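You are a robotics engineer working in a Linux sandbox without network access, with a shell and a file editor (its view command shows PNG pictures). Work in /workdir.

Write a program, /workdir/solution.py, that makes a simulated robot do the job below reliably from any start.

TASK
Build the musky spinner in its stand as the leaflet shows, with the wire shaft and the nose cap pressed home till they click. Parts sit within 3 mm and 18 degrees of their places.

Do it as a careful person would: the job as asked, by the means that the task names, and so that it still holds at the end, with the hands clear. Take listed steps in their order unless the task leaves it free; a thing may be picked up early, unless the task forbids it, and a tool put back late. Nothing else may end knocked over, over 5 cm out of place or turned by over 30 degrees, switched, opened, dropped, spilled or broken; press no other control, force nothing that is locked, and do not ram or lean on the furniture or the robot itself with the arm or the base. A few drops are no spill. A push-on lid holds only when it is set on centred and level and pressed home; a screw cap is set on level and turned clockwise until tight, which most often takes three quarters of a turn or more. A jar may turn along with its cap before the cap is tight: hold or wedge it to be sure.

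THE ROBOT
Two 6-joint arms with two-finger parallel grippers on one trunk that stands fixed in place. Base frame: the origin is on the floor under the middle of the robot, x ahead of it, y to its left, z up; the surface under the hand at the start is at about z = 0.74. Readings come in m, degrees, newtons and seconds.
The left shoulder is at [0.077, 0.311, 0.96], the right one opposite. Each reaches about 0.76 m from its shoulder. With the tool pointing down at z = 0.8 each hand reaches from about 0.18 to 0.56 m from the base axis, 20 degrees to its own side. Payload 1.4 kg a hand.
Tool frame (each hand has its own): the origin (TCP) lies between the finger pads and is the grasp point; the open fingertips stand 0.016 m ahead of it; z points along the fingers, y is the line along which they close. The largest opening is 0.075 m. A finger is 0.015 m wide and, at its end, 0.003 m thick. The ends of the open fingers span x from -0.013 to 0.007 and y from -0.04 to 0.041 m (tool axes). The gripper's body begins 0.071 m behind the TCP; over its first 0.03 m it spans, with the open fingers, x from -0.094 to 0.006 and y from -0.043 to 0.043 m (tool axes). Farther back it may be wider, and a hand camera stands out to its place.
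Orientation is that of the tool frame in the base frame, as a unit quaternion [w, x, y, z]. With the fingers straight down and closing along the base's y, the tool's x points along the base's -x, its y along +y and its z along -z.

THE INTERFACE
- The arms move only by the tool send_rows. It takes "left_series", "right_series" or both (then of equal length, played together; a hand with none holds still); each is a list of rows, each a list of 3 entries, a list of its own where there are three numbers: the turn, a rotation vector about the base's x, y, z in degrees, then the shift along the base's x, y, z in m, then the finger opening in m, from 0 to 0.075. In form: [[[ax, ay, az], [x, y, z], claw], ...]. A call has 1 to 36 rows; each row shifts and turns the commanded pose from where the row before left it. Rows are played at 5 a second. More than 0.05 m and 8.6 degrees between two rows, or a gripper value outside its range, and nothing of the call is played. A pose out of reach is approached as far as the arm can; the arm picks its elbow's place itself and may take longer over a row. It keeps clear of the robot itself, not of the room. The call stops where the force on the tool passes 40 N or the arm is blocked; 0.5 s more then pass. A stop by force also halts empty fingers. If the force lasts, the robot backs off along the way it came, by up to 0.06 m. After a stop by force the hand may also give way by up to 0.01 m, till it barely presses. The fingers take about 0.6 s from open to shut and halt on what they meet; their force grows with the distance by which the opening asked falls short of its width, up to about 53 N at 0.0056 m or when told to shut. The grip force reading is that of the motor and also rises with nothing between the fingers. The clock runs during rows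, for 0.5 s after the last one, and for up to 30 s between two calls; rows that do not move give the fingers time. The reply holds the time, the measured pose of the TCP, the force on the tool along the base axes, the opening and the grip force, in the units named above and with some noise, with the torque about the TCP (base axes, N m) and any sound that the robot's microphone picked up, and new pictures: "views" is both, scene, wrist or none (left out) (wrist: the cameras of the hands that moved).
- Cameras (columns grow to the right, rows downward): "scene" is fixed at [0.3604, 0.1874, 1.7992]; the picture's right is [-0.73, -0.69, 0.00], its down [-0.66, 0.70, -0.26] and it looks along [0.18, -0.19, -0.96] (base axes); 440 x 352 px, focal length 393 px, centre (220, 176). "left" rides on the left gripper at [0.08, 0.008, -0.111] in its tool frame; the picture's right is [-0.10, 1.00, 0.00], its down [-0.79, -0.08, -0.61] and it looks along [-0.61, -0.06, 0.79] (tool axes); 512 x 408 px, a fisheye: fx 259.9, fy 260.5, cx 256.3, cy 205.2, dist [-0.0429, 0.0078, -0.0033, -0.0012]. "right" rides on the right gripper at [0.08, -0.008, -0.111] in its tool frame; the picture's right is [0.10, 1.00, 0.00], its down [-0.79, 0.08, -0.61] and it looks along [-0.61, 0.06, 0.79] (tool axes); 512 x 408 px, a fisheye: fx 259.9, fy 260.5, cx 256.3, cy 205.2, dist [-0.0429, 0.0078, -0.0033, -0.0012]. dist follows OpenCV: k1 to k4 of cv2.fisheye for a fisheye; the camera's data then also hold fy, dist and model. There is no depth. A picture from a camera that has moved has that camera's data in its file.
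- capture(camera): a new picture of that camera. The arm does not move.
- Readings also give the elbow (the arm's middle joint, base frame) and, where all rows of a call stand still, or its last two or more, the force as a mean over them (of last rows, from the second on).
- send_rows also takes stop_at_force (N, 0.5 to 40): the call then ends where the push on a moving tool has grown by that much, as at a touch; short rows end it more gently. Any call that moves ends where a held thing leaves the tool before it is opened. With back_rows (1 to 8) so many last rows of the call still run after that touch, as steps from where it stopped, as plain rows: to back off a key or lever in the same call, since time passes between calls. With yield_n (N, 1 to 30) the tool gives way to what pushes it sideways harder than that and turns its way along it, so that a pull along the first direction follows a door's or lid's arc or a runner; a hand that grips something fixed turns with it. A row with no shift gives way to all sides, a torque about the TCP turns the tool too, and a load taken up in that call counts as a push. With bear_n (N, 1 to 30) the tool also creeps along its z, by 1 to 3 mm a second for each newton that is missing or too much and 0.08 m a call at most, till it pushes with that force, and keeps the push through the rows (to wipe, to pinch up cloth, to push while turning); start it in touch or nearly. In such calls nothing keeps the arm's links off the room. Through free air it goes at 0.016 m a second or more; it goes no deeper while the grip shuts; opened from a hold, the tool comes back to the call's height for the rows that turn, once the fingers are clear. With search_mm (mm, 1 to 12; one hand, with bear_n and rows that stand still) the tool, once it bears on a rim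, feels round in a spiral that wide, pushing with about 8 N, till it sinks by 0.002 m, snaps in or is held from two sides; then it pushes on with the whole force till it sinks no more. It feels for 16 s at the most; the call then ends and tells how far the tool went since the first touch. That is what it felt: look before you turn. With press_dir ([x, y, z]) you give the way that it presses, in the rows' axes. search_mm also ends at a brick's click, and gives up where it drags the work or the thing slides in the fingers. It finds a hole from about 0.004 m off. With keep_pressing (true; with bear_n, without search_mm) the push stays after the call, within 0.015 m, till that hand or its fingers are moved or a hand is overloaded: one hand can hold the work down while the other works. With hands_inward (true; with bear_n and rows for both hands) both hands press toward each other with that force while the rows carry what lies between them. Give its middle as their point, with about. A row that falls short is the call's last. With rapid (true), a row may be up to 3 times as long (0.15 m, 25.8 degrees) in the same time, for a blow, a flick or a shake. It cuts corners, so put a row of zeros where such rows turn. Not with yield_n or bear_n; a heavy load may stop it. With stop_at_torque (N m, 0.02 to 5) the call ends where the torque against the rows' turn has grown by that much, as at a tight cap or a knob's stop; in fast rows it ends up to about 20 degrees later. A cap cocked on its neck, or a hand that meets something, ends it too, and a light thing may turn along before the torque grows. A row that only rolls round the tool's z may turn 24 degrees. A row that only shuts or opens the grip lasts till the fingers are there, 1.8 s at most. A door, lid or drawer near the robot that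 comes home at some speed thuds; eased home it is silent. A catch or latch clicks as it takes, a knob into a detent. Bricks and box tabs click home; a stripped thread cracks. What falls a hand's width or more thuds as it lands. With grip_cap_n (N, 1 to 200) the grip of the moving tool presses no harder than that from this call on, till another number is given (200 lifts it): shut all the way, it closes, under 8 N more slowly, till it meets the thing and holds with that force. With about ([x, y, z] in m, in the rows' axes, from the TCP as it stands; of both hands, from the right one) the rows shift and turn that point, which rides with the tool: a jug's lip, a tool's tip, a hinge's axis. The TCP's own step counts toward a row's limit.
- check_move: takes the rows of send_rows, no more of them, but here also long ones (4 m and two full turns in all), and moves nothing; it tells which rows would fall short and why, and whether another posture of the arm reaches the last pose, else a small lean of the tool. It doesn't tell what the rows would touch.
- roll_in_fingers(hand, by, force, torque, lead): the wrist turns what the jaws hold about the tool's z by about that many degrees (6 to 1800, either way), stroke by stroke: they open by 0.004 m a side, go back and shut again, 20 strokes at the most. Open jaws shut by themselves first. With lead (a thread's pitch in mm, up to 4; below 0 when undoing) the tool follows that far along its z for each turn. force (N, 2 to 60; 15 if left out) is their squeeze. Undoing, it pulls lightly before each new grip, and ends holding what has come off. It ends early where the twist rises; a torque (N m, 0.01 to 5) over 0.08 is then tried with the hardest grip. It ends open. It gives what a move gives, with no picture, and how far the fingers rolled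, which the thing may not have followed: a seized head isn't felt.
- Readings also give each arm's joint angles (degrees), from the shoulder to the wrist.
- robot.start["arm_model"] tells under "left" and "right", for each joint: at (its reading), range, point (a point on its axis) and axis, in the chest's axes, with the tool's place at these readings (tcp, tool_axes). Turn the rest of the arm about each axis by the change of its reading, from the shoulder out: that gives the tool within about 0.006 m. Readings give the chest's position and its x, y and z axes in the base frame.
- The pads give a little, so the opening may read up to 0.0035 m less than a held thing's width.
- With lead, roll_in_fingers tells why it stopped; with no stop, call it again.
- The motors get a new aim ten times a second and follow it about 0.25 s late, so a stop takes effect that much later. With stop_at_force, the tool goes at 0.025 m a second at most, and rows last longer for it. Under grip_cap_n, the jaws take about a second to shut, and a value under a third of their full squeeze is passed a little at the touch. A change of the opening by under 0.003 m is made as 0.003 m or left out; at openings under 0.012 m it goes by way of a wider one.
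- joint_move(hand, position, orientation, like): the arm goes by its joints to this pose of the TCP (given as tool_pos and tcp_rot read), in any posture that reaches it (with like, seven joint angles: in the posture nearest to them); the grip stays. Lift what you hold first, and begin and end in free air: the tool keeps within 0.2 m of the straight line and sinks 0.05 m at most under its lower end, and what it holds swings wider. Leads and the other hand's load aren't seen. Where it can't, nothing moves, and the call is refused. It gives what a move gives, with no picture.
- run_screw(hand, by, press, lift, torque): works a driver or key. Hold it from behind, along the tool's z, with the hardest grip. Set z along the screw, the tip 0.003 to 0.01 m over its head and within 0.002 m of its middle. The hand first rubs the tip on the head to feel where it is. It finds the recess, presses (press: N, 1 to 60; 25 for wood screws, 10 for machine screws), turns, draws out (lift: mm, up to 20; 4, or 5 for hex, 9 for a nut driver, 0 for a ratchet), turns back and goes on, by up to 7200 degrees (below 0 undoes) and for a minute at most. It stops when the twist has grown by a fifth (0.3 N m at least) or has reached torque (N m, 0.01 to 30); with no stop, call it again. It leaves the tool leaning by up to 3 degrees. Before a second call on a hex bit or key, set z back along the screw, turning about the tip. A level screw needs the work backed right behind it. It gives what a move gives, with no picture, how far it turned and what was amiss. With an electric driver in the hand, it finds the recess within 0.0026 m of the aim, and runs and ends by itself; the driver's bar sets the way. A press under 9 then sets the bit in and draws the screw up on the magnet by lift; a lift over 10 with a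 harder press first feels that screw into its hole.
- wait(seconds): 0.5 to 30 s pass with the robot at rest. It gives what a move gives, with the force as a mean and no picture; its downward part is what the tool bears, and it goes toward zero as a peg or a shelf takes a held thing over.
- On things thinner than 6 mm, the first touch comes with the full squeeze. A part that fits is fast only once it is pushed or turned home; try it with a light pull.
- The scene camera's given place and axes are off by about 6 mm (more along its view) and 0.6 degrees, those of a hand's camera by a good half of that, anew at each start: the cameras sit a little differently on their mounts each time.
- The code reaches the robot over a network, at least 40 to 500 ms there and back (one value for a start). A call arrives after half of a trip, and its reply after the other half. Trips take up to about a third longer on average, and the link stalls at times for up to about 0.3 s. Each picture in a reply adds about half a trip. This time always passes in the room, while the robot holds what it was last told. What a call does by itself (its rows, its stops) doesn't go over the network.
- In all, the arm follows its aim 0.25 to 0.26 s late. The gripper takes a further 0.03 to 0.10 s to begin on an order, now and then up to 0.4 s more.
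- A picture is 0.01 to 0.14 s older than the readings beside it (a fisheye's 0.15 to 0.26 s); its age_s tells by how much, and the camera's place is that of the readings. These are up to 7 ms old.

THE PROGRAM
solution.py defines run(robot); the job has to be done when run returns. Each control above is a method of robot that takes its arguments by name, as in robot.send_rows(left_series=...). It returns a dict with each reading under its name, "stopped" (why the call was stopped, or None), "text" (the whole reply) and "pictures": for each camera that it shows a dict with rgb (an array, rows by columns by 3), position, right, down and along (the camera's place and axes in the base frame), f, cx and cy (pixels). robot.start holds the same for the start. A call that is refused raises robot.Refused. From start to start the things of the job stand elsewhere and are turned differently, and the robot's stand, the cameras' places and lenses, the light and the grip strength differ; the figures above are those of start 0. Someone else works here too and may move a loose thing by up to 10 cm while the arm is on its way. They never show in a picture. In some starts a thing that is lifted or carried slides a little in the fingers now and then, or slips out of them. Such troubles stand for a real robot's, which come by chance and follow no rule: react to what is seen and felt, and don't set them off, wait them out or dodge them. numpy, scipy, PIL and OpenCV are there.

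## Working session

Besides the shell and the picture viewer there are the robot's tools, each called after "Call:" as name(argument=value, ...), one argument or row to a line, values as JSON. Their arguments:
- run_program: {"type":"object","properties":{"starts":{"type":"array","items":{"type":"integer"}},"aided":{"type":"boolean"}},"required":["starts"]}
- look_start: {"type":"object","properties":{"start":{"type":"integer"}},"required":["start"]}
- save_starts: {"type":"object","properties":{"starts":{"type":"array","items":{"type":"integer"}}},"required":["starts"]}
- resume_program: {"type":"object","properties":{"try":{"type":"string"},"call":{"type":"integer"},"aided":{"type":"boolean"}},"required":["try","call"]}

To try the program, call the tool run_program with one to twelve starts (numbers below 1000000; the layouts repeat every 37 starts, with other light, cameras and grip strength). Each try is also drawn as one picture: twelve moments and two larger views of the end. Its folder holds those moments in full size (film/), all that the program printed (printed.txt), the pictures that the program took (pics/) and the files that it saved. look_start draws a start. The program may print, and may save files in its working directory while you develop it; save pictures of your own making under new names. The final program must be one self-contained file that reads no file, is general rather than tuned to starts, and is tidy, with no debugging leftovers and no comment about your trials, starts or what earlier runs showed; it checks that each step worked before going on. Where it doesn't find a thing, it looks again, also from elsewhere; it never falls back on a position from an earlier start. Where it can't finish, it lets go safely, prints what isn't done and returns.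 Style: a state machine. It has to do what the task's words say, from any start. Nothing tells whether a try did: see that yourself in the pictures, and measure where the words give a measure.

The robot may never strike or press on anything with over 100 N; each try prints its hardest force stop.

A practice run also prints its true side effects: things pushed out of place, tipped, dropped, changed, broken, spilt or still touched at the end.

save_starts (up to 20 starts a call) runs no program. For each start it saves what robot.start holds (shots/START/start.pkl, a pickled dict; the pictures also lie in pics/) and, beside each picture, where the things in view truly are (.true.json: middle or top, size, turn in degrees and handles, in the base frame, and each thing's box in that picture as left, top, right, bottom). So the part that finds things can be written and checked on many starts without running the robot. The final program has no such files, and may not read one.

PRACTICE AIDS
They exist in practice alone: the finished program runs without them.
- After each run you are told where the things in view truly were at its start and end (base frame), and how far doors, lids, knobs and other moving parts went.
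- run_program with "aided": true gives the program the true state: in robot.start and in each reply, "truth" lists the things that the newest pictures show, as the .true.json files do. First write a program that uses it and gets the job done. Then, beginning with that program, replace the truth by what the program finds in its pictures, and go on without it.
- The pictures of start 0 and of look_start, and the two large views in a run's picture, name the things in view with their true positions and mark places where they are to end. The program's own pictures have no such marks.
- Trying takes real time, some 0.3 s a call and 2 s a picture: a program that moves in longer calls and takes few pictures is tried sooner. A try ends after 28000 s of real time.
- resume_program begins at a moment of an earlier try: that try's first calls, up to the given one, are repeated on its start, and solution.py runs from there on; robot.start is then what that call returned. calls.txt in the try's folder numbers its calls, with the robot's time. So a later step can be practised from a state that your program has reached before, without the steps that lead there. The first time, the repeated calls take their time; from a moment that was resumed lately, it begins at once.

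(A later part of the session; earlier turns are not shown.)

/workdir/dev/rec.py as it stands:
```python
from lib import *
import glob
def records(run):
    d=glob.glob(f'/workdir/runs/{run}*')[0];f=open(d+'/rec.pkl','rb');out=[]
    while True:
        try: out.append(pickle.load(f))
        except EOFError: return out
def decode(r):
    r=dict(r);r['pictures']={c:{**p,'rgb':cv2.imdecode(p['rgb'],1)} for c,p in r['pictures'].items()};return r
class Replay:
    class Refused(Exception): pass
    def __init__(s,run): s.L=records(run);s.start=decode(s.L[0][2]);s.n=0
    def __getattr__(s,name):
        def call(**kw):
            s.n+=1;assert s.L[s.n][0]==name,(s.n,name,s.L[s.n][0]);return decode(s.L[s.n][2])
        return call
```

```bash
cd /workdir && cat src/g_job.py dev/hook.py dev/rp.py dev/i3.py dev/lib.py
```

```text
# ---------------------------------------------------------------- the job

TANG = 18.5 * MM
TIP = STAND.height + WIRE_LENGTH
LEANS = {SHAFT: (58, 62, 55), SKIRT: (57, 50, 42), BULLET: (57, 50, 42, 34), FIRST_RED: (50, 42, 34)}


def seat_height(design):
    """The height of a part's foot over the stand's foot, once it is built in."""
    if design is NOSE:
        return TIP - 13 * MM
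    return STAND.height + sum(d.height for d in LEAFLET[:LEAFLET.index(design)])


def entry_height(design):
    """The height of a part's foot when it begins to enter."""
    return STAND.height + TANG if design is SHAFT else TIP


class Job:
    """The state machine. Each state does one step, checks it and returns the next state."""

    def __init__(self, robot):
        self.bench = Bench(robot)
        self.planner = Planner(self.bench)
        self.built = []
        self.part = self.hand = self.grasp = None
        self.troubles = 0

    def run(self):
        state = self.survey
        while state:
            state = self.advance(state)

    def advance(self, state):
        return state()

    # -- the stand and what is on it

    @property
    def stand(self):
        return self.bench.things[STAND]

    def column(self, height, shift, turn):
        """The stand and all that is built on it as one body, with its origin on the axis at that height."""
        T = self.stand.T @ pose(UP * height)
        pieces = [piece.placed(inverse(T) @ self.bench.things[d].T) for d in [STAND] + self.built for piece in d.pieces]
        return Body(pieces, T, [shift, shift, 1 * MM, turn, turn, 0])

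    def yaws(self, design):
        """The turns about the wire that suit a part, each with a cost."""
        if design is LARGE_SPOON:
            return [((side + off) * DEG, abs(off) / 30) for side in (90, -90) for off in (0, -6, 6, -12, 12)]
        if design is SMALL_SPOON:
            along = yaw_of(self.bench.things[LARGE_SPOON].T[:3, 0])
            return [(along, 0), (along + math.pi, 0)]
        return [(a * DEG, 0) for a in range(0, 360, 10)]

    def turn_at_stand(self, design, hand, held):
        heights = [entry_height(design) + 0.02, self.release_height(design, held)]
        return self.planner.turn_at(hand, held, self.stand.p, heights, self.yaws(design))

    def release_height(self, design, held):
        """How far down a part can be carried before the wire's tip comes near the palm."""
        seat = seat_height(design) + (0 if design in (SHAFT, NOSE) else 2.5 * MM)
        along = np.arange(0, TIP - seat, 2 * MM)
        near = PALM.distance(apply(held, along[:, None] * UP)) < 6 * MM
        return TIP - along[near.argmax()] if near.any() and design is not SHAFT else seat

    # -- states

    def survey(self):
        bench = self.bench
        bench.first_look()
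        bench.find_board()
        bench.refine_arms((6, 4, 3, 2, 1.5))
        bench.refine_arms((3, 2, 1.5))
        bench.views += bench.scan()
        bench.refine_arms((3, 2, 1.5))
        return self.find

    def find(self):
        bench = self.bench
        for design in [d for d in [STAND] + LEAFLET if d in bench.missing]:
            quality, body = bench.search(design, bench.views)
            bench.things[design] = Body(design.pieces, body.T)
        bench.missing = set()
        bench.views = []
        bench.things[STAND] = Body(STAND.pieces, pose(self.stand.p * [1, 1, 0]))
        return self.choose

    def choose(self):
        if len(self.built) == len(LEAFLET):
            return self.finish
        self.part = design = LEAFLET[len(self.built)]
        if design.seat is None:
            self.bench.measure(design)
        part = self.bench.things[design].T
        leans = LEANS.get(design, (42, 50, 34, 58)) if part[2, 2] > 0.7 else (90, 80, 100, 70, 110)

        def suits(grasp):
            turn = self.turn_at_stand(design, grasp.hand, grasp.held)
            return turn and turn[1]

        self.grasp = next(self.planner.grasps(design, part, leans, suits=suits), None)
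        if self.grasp is None:
            raise Trouble(f'no way to take the {design.name}')
        self.hand = self.grasp.hand
        return self.fetch

    def fetch(self):
        bench, hand, design, grasp = self.bench, self.hand, self.part, self.grasp
        hand.claw = grasp.opening
        view = hand.view(bench.travel(hand, grasp.q, picture=True))
        part = bench.loosened(design, bench.things[design].T, 0.7 * MM, 1.5 * DEG)
        bench.register(view, 1 * MM, 0.2 * DEG, (6, 4, 3, 2, 1.5), [part], [design])
        if match(part) < 0.2:
            raise Trouble(f'the {design.name} is not where it was')
        hand.drift = view.T @ inverse(hand.T @ hand.mount)
        goal = part.T @ inverse(grasp.held)
        hand.settle(backed(goal, 16 * MM), 2 * MM)
        hand.glide(backed(goal, 7 * MM), 0.003)
        hand.settle(goal)
        held = inverse(hand.T) @ part.T
        hand.grip(0, 20)
        if abs(hand.opening - design.width) > 5 * MM:
            raise Trouble(f'the {design.name} is not between the fingers')
        held[1, 3] -= apply(held, UP * design.pinch_height)[1]
        hand.held = Body(design.pieces, held)
        del bench.things[design]
        start = hand.T
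        hand.glide(shifted(start, 10 * MM * UP), 0.002)
        view = hand.view(hand.glide(shifted(start, LIFT * UP), 0.004, picture=True))
        self.refit_held(view)
        return self.offer

    def held_body(self, scale=1.0):
        """The held part, free to have slid between the pads and turned about them."""
        hand, pad = self.hand, UP * self.part.pinch_height
        spread = np.array([1 * MM, 0.3 * MM, 1 * MM, 1 * DEG, 2 * DEG, 1 * DEG]) * scale
        return Body([p.placed(pose(-pad)) for p in self.part.pieces], hand.T @ hand.held.T @ pose(pad), spread,
                    hand.T[:3, :3])

    def note_held(self, body):
        self.hand.held.T = inverse(self.hand.T) @ body.T @ pose(-UP * self.part.pinch_height)

    def refit_held(self, view):
        part = self.held_body()
        fit([view], [part], (5, 3, 2, 1.5))
        if match(part) < 0.2:
            raise Trouble(f'the {self.part.name} does not show in the fingers')
        self.note_held(part)

    def tool_for(self, height):
        """The tool's pose that puts the held part on the stand's axis with its foot at that height."""
        return self.stand.T @ pose(UP * height, yawed(self.yaw)) @ inverse(self.hand.held.T)

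    def offer(self):
        """One hand brings the part over the stand while the other goes to watch it from the side."""
        bench, hand, design = self.bench, self.hand, self.part
        watcher, entry = bench.other(hand), entry_height(design)
        turn = self.turn_at_stand(design, hand, hand.held.T)
        if turn is None:
            raise Trouble(f'the {design.name} cannot be brought to the stand')
        self.yaw = turn[0]
        above = hand.solve(self.tool_for(entry + 0.02))
        below = hand.solve(self.tool_for(self.release_height(design, hand.held.T)))
        swept = [hand.cloud(q) for q in np.linspace(above, below, 4)]
        top = self.stand.p + UP * (STAND.height if design is SHAFT else TIP)
        sight = unit((top - apply(hand.tool_at(above), hand.mount[:3, 3])) * [1, 1, 0])
        watcher.claw = 0.075
        choice = bench.vantage(top, [watcher], [sight], (0.21, 0.24, 0.28), (20, 30) if design is SHAFT else (5, 15, -5),
                               10 if design is SHAFT else -4, extra=swept)
        if choice is None:
            raise Trouble('no place to watch from')
        bench.travel(watcher, choice[1])
        bench.travel(hand, above, 0.025, hold=2)
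        return self.align

    def observe(self, reaches, reply=None):
        """Fits the held part and the column to both cameras' pictures; the holder's frame is the firm one."""
        hand, watcher = self.hand, self.bench.other(self.hand)
        mine, theirs = hand.view(reply), watcher.view()
        theirs.loosen([1.2 * MM] * 3 + [0.2 * DEG] * 3)
        fingers, mine.own = Body(gripper(hand.opening), hand.T), []
        part = self.held_body()
        column = self.column(STAND.height if self.part is SHAFT else TIP, 2 * MM, 0.3 * DEG)
        fit([mine, theirs], [fingers, part, column], reaches)
        if min(match(part, 0), match(column, 0), match(column, 1)) < 0.15:
            raise Trouble('the part and the stand do not show together')
        self.note_held(part)
        correction = column.prior @ inverse(column.T)
        watcher.drift = correction @ theirs.T @ inverse(theirs.prior) @ watcher.drift
        hand.drift = correction @ hand.drift

    def offset(self):
        """The held part's foot in the stand's frame, and its tilt there."""
        T = inverse(self.stand.T) @ self.hand.T @ self.hand.held.T
        lead = apply(T, -UP * TANG * (self.part is SHAFT))
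        return math.hypot(*lead[:2]), T[2, 3], angle_between(T[:3, 2], UP)

    def align(self):
        hand, entry = self.hand, entry_height(self.part)
        self.observe((7, 5, 3, 2, 1.5))
        for stage, gap in enumerate((12, 7, 4, 4, 4, 4, 4, 4)):
            self.observe((5, 3, 2, 1.5), hand.glide(self.tool_for(entry + gap * MM), 0.003, picture=True))
            aside, height, tilt = self.offset()
            if stage and aside < (0.7 + 0.08 * stage) * MM and tilt < 2 * DEG:
                return self.thread
        raise Trouble(f'the {self.part.name} does not line up')

    def thread(self):
        hand, entry = self.hand, entry_height(self.part)
        hand.clicked = False
        self.observe((5, 3, 2, 1.5), hand.glide(self.tool_for(entry - 6 * MM), 0.0015, picture=True))
        aside, height, _ = self.offset()
        if height > entry - 3 * MM or aside > 2.2 * MM:
            raise Trouble(f'the {self.part.name} has not gone on')
        return self.lower

    def lower(self):
        hand, design = self.hand, self.part
        end = self.release_height(design, hand.held.T)
        height = self.offset()[1]
        for stage in np.linspace(height, end, math.ceil(max(height - end, 1e-4) / 0.025) + 1)[1:]:
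            hand.glide(self.tool_for(stage), 0.003)
        return self.press if design in (SHAFT, NOSE) else self.release

    def press(self):
        hand = self.hand
        hand.grip(0)
        rest, push = hand.aim, hand.give(-UP, apply(hand.T, PAD))
        for peak in range(12, 34, 4):
            if not hand.clicked:
                rising = list(range(4, peak + 1, 4))
                hand.play_rows([rest + force * push for force in rising + rising[::-1] + [0]], hold=1)
        if not hand.clicked:
            raise Trouble(f'the {self.part.name} has not clicked')
        return self.release

    def release(self):
        bench, hand, design = self.bench, self.hand, self.part
        hand.grip(design.width + 14 * MM)
        hand.held = None
        bench.things[design] = Body(design.pieces, self.stand.T @ pose(UP * seat_height(design), yawed(self.yaw)))
        self.built.append(design)
        away = -unit(hand.T[:3, 2] * [1, 1, 0]) + 0.3 * UP
        hand.glide(shifted(hand.T, 0.04 * away), 0.005)
        return self.check

    def check(self):
        bench, design = self.bench, self.part
        views = [hand.view() for hand in bench.hands]
        self.built.pop()
        part = Body(design.pieces, bench.things[design].T,
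                    [1 * MM, 1 * MM, 3 * MM, 1 * DEG, 1 * DEG, 6 * DEG * design.bladed])
        column = self.column(STAND.height, 1 * MM, 0.2 * DEG)
        for view in views:
            view.loosen([0.7 * MM] * 3 + [0.15 * DEG] * 3)
        fit(views, [part, column], (5, 3, 2, 1.5))
        self.built.append(design)
        self.last = inverse(column.T @ pose(-UP * STAND.height)) @ part.T
        bench.things[design].T[:3, :3] = yawed(yaw_of(part.T[:3, 0]))
        return self.choose

    def finish(self):
        for hand in self.bench.hands:
            self.bench.park(hand)
        return None


def run(robot):
    Job(robot).run()


# ======================= development hooks (not part of the final program)
import pickle, time, os, sys, traceback, glob, io
np.set_printoptions(precision=2, suppress=True, linewidth=170)
U6 = np.array([1e3, 1e3, 1e3, 57.3, 57.3, 57.3])
_LOG = open('log.txt', 'w') if os.path.basename(os.getcwd())[:3].isdigit() else sys.stdout
def LOG(*a): print(*a, file=_LOG, flush=True)
class Recorder:
    def __init__(s, robot, n=0):
        s._r = robot; s.start = robot.start; s.Refused = robot.Refused; s.n = n; s.t = robot.start['time']
        s.f = open('rec.pkl', 'wb'); s._put('start', {}, robot.start)
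    def _put(s, name, kw, r):
        r2 = dict(r); r2['n'] = s.n; r2['pictures'] = {c: {**p, 'rgb': cv2.imencode('.png', p['rgb'])[1]} for c, p in (r.get('pictures') or {}).items()}
        pickle.dump((name, kw, r2), s.f); s.f.flush(); s.t = r.get('time', s.t); s.last = r
    def __getattr__(s, name):
        f = getattr(s._r, name)
        def call(**kw):
            r = f(**kw); s.n += 1; s._put(name, kw, r)
            for l in r.get('text', '').split('\n'):
                if not l.startswith(('time', 'left', 'right', 'chest', 'taken', 'stops so far')) and l.strip() and 'picture' not in l: LOG('   [%d] TEXT' % s.n, l[:200])
            return r
        return call
_G = globals()
_NAMED = {id(v): k for k, v in list(_G.items()) if isinstance(v, (Design, type)) and getattr(v, '__module__', None) == Design.__module__ or k in ('PEGS',)}
for _d in [STAND] + LEAFLET: _NAMED[id(_d.pieces)] = 'P:' + _NAMED[id(_d)]
class _Pick(pickle.Pickler):
    def persistent_id(s, o):
        if isinstance(o, Recorder) or type(o).__name__ == 'Replay': return 'robot'
        return _NAMED.get(id(o))
def save_job(job, state, path):
    views, job.bench.views = job.bench.views, []
    with open(path, 'wb') as f: _Pick(f).dump((job, state))
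    job.bench.views = views
def load_job(path, robot):
    class U(pickle.Unpickler):
        def persistent_load(s, k): return robot if k == 'robot' else _G[k[2:]].pieces if k.startswith('P:') else _G[k]
    return U(open(path, 'rb')).load()
def draw(view,bodies,centre=None,half=50,s=4,gain=1.6,reach=1.5):
    c=view.centre if centre is None else (view.project(centre) if len(centre)==3 else np.array(centre))
    hx,hy=(half,half) if np.isscalar(half) else half
    x0,y0=int(c[0]-hx),int(c[1]-hy)
    M=np.array([[s,0,-(x0-.5)*s-.5],[0,s,-(y0-.5)*s-.5]],float)
    im=cv2.warpAffine((np.clip(view.image*gain/255,0,1)**.8*255).astype(np.uint8),M,(int(2*hx*s),int(2*hy*s)),flags=cv2.INTER_CUBIC)
    if bodies is not None:
      for o in outlines(view,bodies):
        off,cl=find_edges(view,o,reach)
        for u,d,k in zip(o.uv[o.usable],off,cl):
            p=(M@np.r_[u,1]*16).astype(int);cv2.circle(im,tuple(map(int,p)),14 if s>2 else 9,(0,255,0) if k>.4 and abs(d)<.7 else (255,0,0) if k>.4 else (0,120,255),-1,cv2.LINE_AA,4)
    return np.ascontiguousarray(im[::-1,::-1])
_fit = fit; LAST = []; REC = [None]; STATE = ['']
def fit(views, bodies, *a):
    _fit(views, bodies, *a); LAST[:] = [views, bodies]
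def snap(tag, centre, half=50, s=3):
    try:
        views, bodies = LAST; os.makedirs('fits', exist_ok=True)
        if views: cv2.imwrite('fits/%03d_%s.png' % (REC[0].n, tag), np.hstack([draw(v, bodies, centre, half, s) for v in views])[..., ::-1])
    except Exception as e: LOG('snap failed', repr(e))
def wrap_method(cls, name, after):
    if not hasattr(cls, name): return
    f = getattr(cls, name)
    def g(self, *a, **k):
        try: return f(self, *a, **k)
        finally:
            try: after(self, *a, **k)
            except Exception as e: LOG('hook', name, 'failed', repr(e))
    g.__name__ = name; setattr(cls, name, g)
def loose(): return [b for b in LAST[1] if len(b.x)]
def ms(b): return '/'.join('%.2f(%d)' % (match(b, i), b.seen[i, 0]) for i in range(len(b.seen)))
def _observe(j, *a):
    part, col = loose()[:2]; T = inverse(j.stand.T) @ j.hand.T @ j.hand.held.T
    LOG('   [%d] observe foot' % REC[0].n, T[:3, 3] * 1e3, 'tilt', T[:2, 2] * 57.3, 'part', ms(part), difference(part.T, part.prior) * U6, 'col', ms(col), difference(col.T, col.prior) * U6)
    snap('observe', col.p, (45, 60))
wrap_method(Job, 'observe', _observe)
def _held(j, *a): b = loose()[0]; LOG('   [%d] held' % REC[0].n, ms(b), difference(b.T, b.prior) * U6, 'opening %.1f' % (j.hand.opening * 1e3)); snap('held', b.p, 60)
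wrap_method(Job, 'refit_held', _held)
def _check(j):
    b = loose()[0]; LOG('   [%d] check' % REC[0].n, ms(b), difference(b.T, b.prior) * U6, 'in column', j.last[:3, 3] * 1e3, 'yaw %.0f' % (yaw_of(b.T[:3, 0]) / DEG)); snap('check', b.p, 60)
wrap_method(Job, 'check', _check)
def _measure(b, design, *a): x = loose()[0]; LOG('   [%d] measure' % REC[0].n, design.name, ms(x), x.p * 1e3, difference(x.T, x.prior) * U6); snap('measure', middle_of(x), 55)
wrap_method(Bench, 'measure', _measure)
def _register(b, view, *a, **k):
    if STATE[0] in ('fetch',) and loose():
        x = loose()[0]; LOG('   [%d] register' % REC[0].n, int(view.matched), difference(view.T, view.tool @ view.hand.mount) * U6, 'part', ms(x), difference(x.T, x.prior) * U6); snap('pick', middle_of(x), 70)
wrap_method(Bench, 'register', _register)
def _glide(h, T, *a, **k):
    if VERBOSE: LOG('      [%d] glide miss' % REC[0].n, (apply(h.T, PAD) - apply(T, PAD)) * 1e3, np.degrees(difference(h.T, T)[3:]), 'F', h.force)
wrap_method(Hand, 'glide', _glide)
def _rows(h, *a, **k):
    if STATE[0] == 'press': LOG('      [%d] press' % REC[0].n, apply(h.T, PAD) * 1e3, 'F', h.force, 'lag', np.degrees(h.aim - h.q), 'op %.1f' % (h.opening * 1e3))
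wrap_method(Hand, 'play_rows', _rows)
_advance = Job.advance
def advance(job, state):
    R = REC[0]; STATE[0] = state.__name__; g = getattr(job, 'grasp', None)
    LOG('[%d] t=%.0f cpu=%.0f %s %s' % (R.n, R.t, time.process_time(), state.__name__, job.part.name if job.part else ''),
        '%s lean %.0f cost %.1f q %s' % (g.hand.name, g.lean / DEG, g.cost, np.degrees(g.q).round()) if state.__name__ == 'fetch' else '')
    if isinstance(R, Recorder): os.makedirs('states', exist_ok=True); save_job(job, state.__name__, 'states/%03d_%s.pkl' % (R.n, state.__name__))
    if STOP and STOP(job, state): return None
    return _advance(job, state)
Job.advance = advance
RESUME = None; STOP = None; VERBOSE = False
def run(robot):
    R = REC[0] = Recorder(robot)
    try:
        if RESUME:
            path = sorted(glob.glob('/workdir/runs/%s*/states/%03d_%s*.pkl' % RESUME))[0]; R.n = RESUME[1]
            job, name = load_job(path, R); state = getattr(job, name)
            while state: state = job.advance(state)
        else: Job(R).run()
    except Exception as e: LOG(''.join(l for l in traceback.format_exception(e) if ', in g\n' not in l)[-900:]); print(repr(e))
"""offline replay: from rp import *; job,state,R=at('022',100,'align')"""
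import sys,glob,pickle,os
exec(compile(''.join(open(f).read() for f in sorted(glob.glob('/workdir/src/[a-y]_*.py')))+open('/workdir/dev/hook.py').read(),'sol','exec'))
def records(run):
    f=open(glob.glob(f'/workdir/runs/{run}*')[0]+'/rec.pkl','rb');out=[]
    while True:
        try: out.append(pickle.load(f))
        except EOFError: return out
def decode(r):
    r=dict(r);r['pictures']={c:{**p,'rgb':cv2.imdecode(p['rgb'],1)} for c,p in r['pictures'].items()};return r
class Replay:
    class Refused(Exception): pass
    def __init__(s,run,n=0):
        L=records(run);s.start=decode(L[0][2]);s.L={r['n']:(a,k,r) for a,k,r in L[1:]};s.n=n;s.t=0
    def __getattr__(s,name):
        if name.startswith('_'): raise AttributeError(name)
        def call(**kw):
            s.n+=1;assert s.L[s.n][0]==name,(s.n,name,s.L[s.n][0]);return decode(s.L[s.n][2])
        return call
def at(run,n,state=''):
    R=REC[0]=Replay(run,n);job,name=load_job(sorted(glob.glob(f'/workdir/runs/{run}*/states/{n:03d}_{state}*.pkl'))[0],R);STATE[0]=name
    return job,getattr(job,name),R
def snap(*a,**k): pass
def sheet(ims,cols=3,out='/tmp/p.png'):
    h=max(i.shape[0] for i in ims);w=max(i.shape[1] for i in ims);W=np.zeros((h*-(-len(ims)//cols),w*min(cols,len(ims)),3),np.uint8)
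    for k,i in enumerate(ims): W[k//cols*h:k//cols*h+i.shape[0],k%cols*w:k%cols*w+i.shape[1]]=i
    cv2.imwrite(out,W[...,::-1])
def survey_of(run,upto=32):
    L=records(run);R=REC[0]=Replay(run);b=Bench(R);H={h.name:h for h in b.hands};views=[]
    for k,(name,kw,r) in enumerate(L[1:upto+1]):
        r=decode(r)
        if name=='capture':
            h=H[kw['camera']];h.robot=type('C',(),{'capture':lambda s,camera:r})();h.find_mount();h.robot=R
        else:
            h=H['left' if 'left_series' in kw else 'right'];h.read(r)
            if r['pictures']: views.append(h.view(r))
    b.views=views[:12];b.find_board();b.refine_arms((6,4,3,2,1.5));b.refine_arms((3,2,1.5));b.views=views;b.refine_arms((3,2,1.5));return b
from rp import *
res={}
def line(a,b,n=20): return np.linspace(a,b,n)
for run in ('011_start0','011_start2','011_start3','019'):
    b=survey_of(run,33 if run[:3]=='011' else 32);views=b.views
    bodies=[];names=[]
    for D,bd in b.things.items(): names.append(D.name);bodies.append(Body(bd.pieces,bd.T,[.0003]*3+[0,0,0]))
    for k,p in enumerate(PEGS):
        c=p.points.mean(0);names.append('peg%d %s'%(k,(c*1e3).round()));bodies.append(Body([Piece((p.points-c)/MM,p.colour)],pose(c),[.001,.001,.001,0,0,0]))
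    for nm,C in (('rim',np.column_stack([RIM,np.zeros(4)])),('label',LABEL/MM)):
        for a,c in zip(C,np.roll(C,-1,0)):
            m=(a+c)/2;names.append('%s %s'%(nm,m));bodies.append(Body([Piece(line(a-m,c-m)*.94,'x','edge')],pose(m*MM),[.002*(a[0]==c[0]),.002*(a[1]==c[1]),.001,0,0,.003*(abs(a-c).max()>50)],weight=.5))
    for v in views: v.T=v.hand.tool_at(v.q,v.play)@v.hand.mount;v.loosen([.001]*3+[.2*DEG]*3)
    fit(views,bodies,(4,3,2,1.5,1.5))
    for n,bd in zip(names,bodies): res.setdefault(n,[]).append(np.r_[(bd.p-bd.prior[:3,3])*1e3,match(bd),difference(bd.T,bd.prior)[5]/DEG])
    if run=='019':
        X=np.stack(np.meshgrid(np.arange(-.185,-.135,.0004),np.arange(-.11,.11,.0004),[0.],indexing='ij'),-1)[:,:,0]
        vs=b.best_views(views,np.array([-.158,0,0]),3)
        sheet([np.clip(v.sample(v.project(X))*1.5,0,255).astype(np.uint8) for v in vs],1)
np.set_printoptions(precision=1)
for n,r in res.items(): print('%-30s'%n,*[np.round(x[:3],1) for x in r],np.round([x[3] for x in r],2).tolist(),np.round([x[4] for x in r],2).tolist() if n[:3] in('rim','lab') else '')
import glob,pickle,sys,os
sys.path.insert(0,'/workdir/dev')
for _f in sorted(glob.glob('/workdir/src/[a-y]_*.py')): exec(compile(open(_f).read(),_f,'exec'))
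np.set_printoptions(precision=2,suppress=True,linewidth=190)
def quat2R(q): return Rotation.from_quat([q[1],q[2],q[3],q[0]]).as_matrix()
def readT(r,h): return pose(r[h+'_tool_pos'],quat2R(r[h+'_tcp_rot']))
def picT(p):
    U,_,V=np.linalg.svd(np.array([p['right'],p['down'],p['along']],float).T);return pose(p['position'],U@V)
def draw(view,bodies,centre=None,half=50,s=4,gain=1.6,flip=True,reach=1.5):
    c=view.centre if centre is None else (view.project(centre) if len(centre)==3 else np.array(centre))
    hx,hy=(half,half) if np.isscalar(half) else half
    x0,y0=int(c[0]-hx),int(c[1]-hy)
    M=np.array([[s,0,-(x0-.5)*s-.5],[0,s,-(y0-.5)*s-.5]],float)
    im=cv2.warpAffine((np.clip(view.image*gain/255,0,1)**.8*255).astype(np.uint8),M,(int(2*hx*s),int(2*hy*s)),flags=cv2.INTER_CUBIC)
    if bodies is not None:
      for o in outlines(view,bodies):
        off,cl=find_edges(view,o,reach)
        for u,d,k in zip(o.uv[o.usable],off,cl):
            p=(M@np.r_[u,1]*16).astype(int);cv2.circle(im,tuple(map(int,p)),18 if s>2 else 10,(0,255,0) if k>.4 and abs(d)<.7 else (255,0,0) if k>.4 else (0,120,255),-1,cv2.LINE_AA,4)
    return np.ascontiguousarray(im[::-1,::-1]) if flip else im
def sheet(ims,cols,out='/tmp/m.png'):
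    h=max(i.shape[0] for i in ims);w=max(i.shape[1] for i in ims);W=np.zeros((h*((len(ims)+cols-1)//cols),w*cols,3),np.uint8)
    for k,i in enumerate(ims): W[(k//cols)*h:(k//cols)*h+i.shape[0],(k%cols)*w:(k%cols)*w+i.shape[1]]=i
    cv2.imwrite(out,W[...,::-1])
```

View /workdir/start0/pics/000_scene.png

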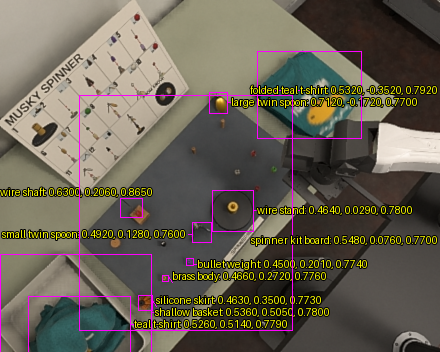

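```bash
cd /workdir && ls runs | tail -20; cat runs/022*/log.txt | cut -c1-220 | tail -40; ls runs/022*/fits; cat dev/pack.py dev/g1.py
```

```text
008_start0
008_start5
008_start7
009_start0
009_start7
010_start7
011_start0
011_start2
011_start3
012_start0
013_start0
014_start0
015_start0
016_start0
017_start0
018_start0
019_start0
020_start0
021_start0
022_start0
[91] t=258 cpu=1 choose skirt 
[91] t=258 cpu=3 fetch bullet weight left lean 57 cost 0.4 q [ 32.  24. 142. -28. 132.  37.]
   [92] register 337 [-2.28  0.45  0.13  0.03 -0.06 -0.13] part 0.83(42) [ 0.08 -0.42 -0.06  0.02  0.    0.  ]
   [98] held 0.96(26) [ 0.19  0.03 -0.11 -0.12  0.17 -0.01] opening 14.3
[98] t=278 cpu=3 offer bullet weight 
[100] t=286 cpu=4 align bullet weight 
   [102] observe foot [  2.31   2.63 283.15] tilt [ 0.8  -0.12] part 0.96(26)/0.48(10) [ 0.13 -0.1   0.03  0.17  0.29 -0.01] col 0.86(55)/0.96(204) [-0.06  0.21  0.37  0.03  0.02  0.  ]
   [104] observe foot [  0.35   0.35 274.89] tilt [ 0.5 -0.1] part 0.96(26)/0.42(9) [ 0.21 -0.19 -0.02  0.16  0.2  -0.01] col 0.97(60)/0.96(204) [-0.14  0.34  0.07 -0.04  0.02  0.  ]
   [106] observe foot [ -0.46  -0.59 270.18] tilt [-0.15 -0.12] part 0.96(26)/0.33(9) [ 0.12 -0.14 -0.01  0.08  0.14 -0.01] col 0.98(63)/0.95(203) [ 0.29 -0.22 -0.15 -0.07  0.1   0.  ]
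[106] t=291 cpu=5 thread bullet weight 
   [108] observe foot [  1.71  -2.15 261.86] tilt [-0.98  0.34] part 0.96(26)/0.17(9) [ 0.14 -0.15 -0.04  0.05  0.05 -0.01] col 0.96(69)/0.96(202) [-0.61  0.21 -0.38 -0.04  0.    0.  ]
Traceback (most recent call last):
  File "solution.py", line 1729, in run
    while state: state = job.advance(state)
                         ~~~~~~~~~~~^^^^^^^
  File "solution.py", line 1720, in advance
    return _advance(job, state)
  File "solution.py", line 1384, in advance
    return state()
  File "solution.py", line 1566, in thread
    raise Trouble(f'the {self.part.name} has not gone on')
<run_path>.Trouble: the bullet weight has not gone on

092_pick.png
098_held.png
102_observe.png
104_observe.png
106_observe.png
108_observe.png
import sys,glob
from PIL import Image,ImageDraw
# pack.py run n1 n2 ... : packs overlay pictures into /tmp/p.png
run=sys.argv[1];fs=[f for n in sys.argv[2:] for f in sorted(glob.glob(f'/workdir/runs/{run}*/fits/{int(n):03d}_*'))]
ims=[Image.open(f) for f in fs];W=1500;x=y=h=0;pos=[]
for i in ims:
    if x+i.width>W: x=0;y+=h+3;h=0
    pos.append((x,y));x+=i.width+3;h=max(h,i.height)
out=Image.new('RGB',(max(p[0]+i.width for p,i in zip(pos,ims)),y+h))
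for f,i,p in zip(fs,ims,pos): out.paste(i,p);ImageDraw.Draw(out).text((p[0]+3,p[1]+2),f.split('/')[-1][:-4],fill=(255,255,0))
out.save('/tmp/p.png')
from rec import *
import time,io,contextlib
import kitgeo
def boardT(st):
    d=kitgeo.things(st%37 if st>39 else st);g=lambda n:[t for t in d if t['name']==n]
    P=[];M=[]
    for n,D in (('bullet weight',BULLET),('brass body',BODY),('nose cap',NOSE),('wire shaft',SHAFT)):
        if g(n): P.append(g(n)[0]['centre'][:2]);M.append(D.seat[:2])
    P=np.array(P);M=np.array(M)
    def fitT(P,M):
        Pc=P-P.mean(0);Mc=M-M.mean(0);a=np.arctan2((Mc[:,0]*Pc[:,1]-Mc[:,1]*Pc[:,0]).sum(),(Mc*Pc).sum())
        R=yawed(a);return pose(np.r_[P.mean(0)-R[:2,:2]@M.mean(0),.749],R)
    T=fitT(P,M)
    for t in g('glass bead'):
        p=apply(inverse(T),t['centre']);D=min((GREEN,WHITE,FIRST_RED,SECOND_RED),key=lambda D:np.linalg.norm(D.seat[:2]-p[:2]))
        P=np.vstack([P,t['centre'][:2]]);M=np.vstack([M,D.seat[:2]])
    return fitT(P,M)
def truth(st):
    T=boardT(st);out={}
    for t in kitgeo.things(st%37 if st>39 else st):
        D={'wire stand':STAND,'silicone skirt':SKIRT,'large twin spoon':LARGE_SPOON,'small twin spoon':SMALL_SPOON}.get(t['name'])
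        if D: out[D]=(apply(inverse(T),t['centre']),t['yaw'],t['tilt'])
    return out
def survey(run):
    b=Bench(Replay(run));b.first_look();b.find_board();b.refine_arms((6,4,3,2,1.5));b.refine_arms((3,2,1.5));b.views+=b.scan();b.refine_arms((3,2,1.5));return b
if __name__=='__main__':
  for run in sys.argv[1:]:
    st=int(run.split('start')[1]);t=time.time();b=survey(run);print(run,'survey',time.time()-t);tr=truth(st);ims=[]
    for D in (STAND,SKIRT,LARGE_SPOON,SMALL_SPOON):
        print('   places',np.linalg.norm((np.array(b.likely_places(D,b.views,5))-tr[D][0])[:,:2],axis=1)*1e3) if D in tr else 0;t=time.time();m,body=b.search(D,b.views)
        print(' ',D.name,'match %.2f'%m,'t %.1f'%(time.time()-t),'mid',middle_of(body)*1e3,'truth',tr[D][0]*1e3 if D in tr else None,'tilt %.0f'%(angle_between(body.T[:3,2],UP)/DEG),tr.get(D,[0,0,0])[2])
        b.things[D]=body
        for v in b.best_views(b.views,middle_of(body),3): ims.append(draw(v,[body]+b.scenery(D),middle_of(body),half=45 if D is not STAND else 90,s=3 if D is not STAND else 1.5))
    sheet(ims,6,f'/tmp/m{st}.png')
```

```bash
cd /workdir/dev && sed -i "s/s.L={r\['n'\]:(a,k,r) for a,k,r in L\[1:\]}/s.L={r.get('n',i+1):(a,k,r) for i,(a,k,r) in enumerate(L[1:])}/" rp.py && time python i3.py
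```

```text
wire shaft                     [ 0.  -0.   0.1] [0. 0. 0.] [0.1 0.1 0.1] [0. 0. 0.] [0.92, 0.9, 0.88, 0.92] 
bullet weight                  [-0.  -0.   0.1] [-0.   0.1  0.1] [-0.1  0.   0.1] [-0.  -0.   0.1] [0.84, 0.82, 0.84, 0.83] 
first red bead                 [-0.1 -0.  -0.1] [-0.  -0.1  0. ] [ 0.  -0.1  0. ] [-0.  -0.  -0.1] [0.83, 0.8, 0.81, 0.81] 
brass body                     [-0.1  0.1 -0.1] [-0.1  0.1 -0.2] [-0.1  0.  -0.2] [-0.1  0.1 -0.2] [0.89, 0.93, 0.88, 0.94] 
green bead                     [-0.  -0.1 -0. ] [-0.  -0.1 -0. ] [-0.1 -0.1 -0. ] [ 0.  -0.1 -0. ] [0.76, 0.8, 0.75, 0.77] 
white bead                     [-0.1 -0.1  0. ] [ 0.  -0.1  0.1] [-0.  -0.1  0.1] [-0.  -0.1 -0. ] [0.8, 0.8, 0.78, 0.82] 
second red bead                [-0.1 -0.  -0.1] [-0.  -0.1 -0.1] [-0.  -0.1 -0.1] [-0.1 -0.1 -0.1] [0.83, 0.83, 0.79, 0.81] 
nose cap                       [0.  0.1 0.2] [0.1 0.1 0.1] [0.  0.1 0.1] [0.  0.1 0.2] [0.98, 0.98, 0.97, 0.98] 
peg0 [-90. 130.   7.]          [0.1 0.2 0.6] [0.1 0.2 0.3] [-0.   0.   0.4] [0.  0.1 0.5] [0.79, 0.8, 0.8, 0.8] 
peg1 [-100. -130.    7.]       [0.1 0.1 0.5] [0.1 0.1 0.7] [ 0.2 -0.1  0.6] [0.1 0.1 0.6] [0.87, 0.92, 0.9, 0.87] 
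peg2 [-70. 200.   7.]          [-0.   0.2  0.7] [0.1 0.2 0.5] [0.2 0.3 0.7] [0.2 0.3 0.6] [0.89, 0.93, 0.9, 0.92] 
peg3 [-100. -200.    7.]       [0.2 0.1 0.4] [ 0.1 -0.   0.6] [ 0.2 -0.1  0.4] [0.1 0.2 0.4] [0.89, 0.9, 0.93, 0.88] 
peg4 [ -30. -130.    7.]       [0.1 0.1 0.3] [0.3 0.  0.5] [ 0.1 -0.2  0.7] [0.2 0.2 0.4] [0.78, 0.92, 0.83, 0.83] 
peg5 [ -30. -200.    7.]       [0.2 0.1 0.3] [0.3 0.  0.5] [0.3 0.2 0.3] [0.1 0.1 0.3] [0.84, 0.91, 0.88, 0.9] 
peg6 [-10. 140.   7.]          [0.1 0.  0.6] [0.3 0.3 0.5] [0.1 0.3 0.6] [0.2 0.2 0.6] [0.83, 0.88, 0.85, 0.91] 
peg7 [ 100. -100.   19.]       [0.1 0.  0.3] [-0.1  0.   0.6] [-0.   0.1  0.7] [ 0.1 -0.1  0.3] [0.83, 0.83, 0.79, 0.83] 
peg8 [  90. -210.   23.]       [ 0.1 -0.1  0.4] [-0.2 -0.1  0.2] [ 0.1 -0.1  0.3] [ 0.  -0.1  0.4] [0.82, 0.72, 0.85, 0.82] 
peg9 [ 95. 223.   4.]          [ 0.2 -0.6  0.1] [-0.6  0.3 -0.1] [-0.1 -0.4 -0. ] [ 0.  -0.3  0.2] [0.56, 0.57, 0.55, 0.54] 
peg10 [ 90. 125.  12.]         [ 0.1  0.  -0.1] [ 0.1 -0.1 -0.1] [ 0.1 -0.  -0.1] [-0.  -0.  -0.1] [0.92, 0.97, 0.94, 0.93] 
rim [  -0.75 -279.      0.  ]  [ 0.  -0.4 -0.8] [ 0.  -0.8 -1.1] [ 0.  -0.8 -1.3] [ 0.  -0.4 -1. ] [0.93, 0.97, 0.97, 0.95] [-0.05, -0.03, -0.02, -0.06]
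rim [168.     0.25   0.  ]     [ 1.   0.  -0.7] [ 1.5  0.  -1.1] [ 1.1  0.  -0.8] [ 0.7  0.  -0.6] [0.98, 0.95, 0.95, 0.98] [-0.04, -0.04, -0.05, -0.09]
rim [ -0.75 279.5    0.  ]     [ 0.   0.  -0.7] [ 0.   0.8 -1.2] [ 0.   0.6 -1.2] [ 0.   0.2 -0.8] [0.89, 0.84, 0.74, 0.88] [-0.07, -0.03, -0.03, -0.06]
rim [-169.5     0.25    0.  ]  [-0.1  0.  -0.7] [-0.6  0.   0. ] [-0.4  0.  -0.6] [-0.2  0.  -0.6] [0.74, 0.9, 0.89, 0.72] [-0.0, 0.01, 0.05, 0.0]
label [-158.  -81.    0.]      [0.  0.7 0.4] [0.  0.7 0.2] [0.  0.6 0.2] [0.  0.7 0.4] [1.0, 1.0, 1.0, 1.0] [0.0, 0.0, 0.0, 0.0]
label [-150.    0.    0.]      [-0.7  0.   0.5] [-0.6  0.  -0. ] [-0.6  0.  -0.1] [-0.8  0.   0.5] [1.0, 1.0, 1.0, 1.0] [0.0, 0.0, 0.03, 0.0]
label [-158.   81.    0.]      [ 0.  -0.7  0.2] [ 0.  -0.8  0.3] [ 0.  -0.8  0.2] [ 0.  -0.7  0.1] [1.0, 1.0, 1.0, 1.0] [0.0, 0.0, 0.0, 0.0]
label [-166.    0.    0.]      [ 0.6  0.  -0.2] [0.7 0.  0.2] [ 0.7  0.  -0.2] [ 0.6  0.  -0.3] [1.0, 0.99, 1.0, 1.0] [0.03, -0.01, 0.05, 0.04]
real	0m57.471s
user	1m4.375s
sys	0m0.606s
```

```bash
cd /workdir/dev && cp /tmp/p.png /tmp/lab.png && python pack.py 022 92 98 102 106 108
```

```text
(no output)
```

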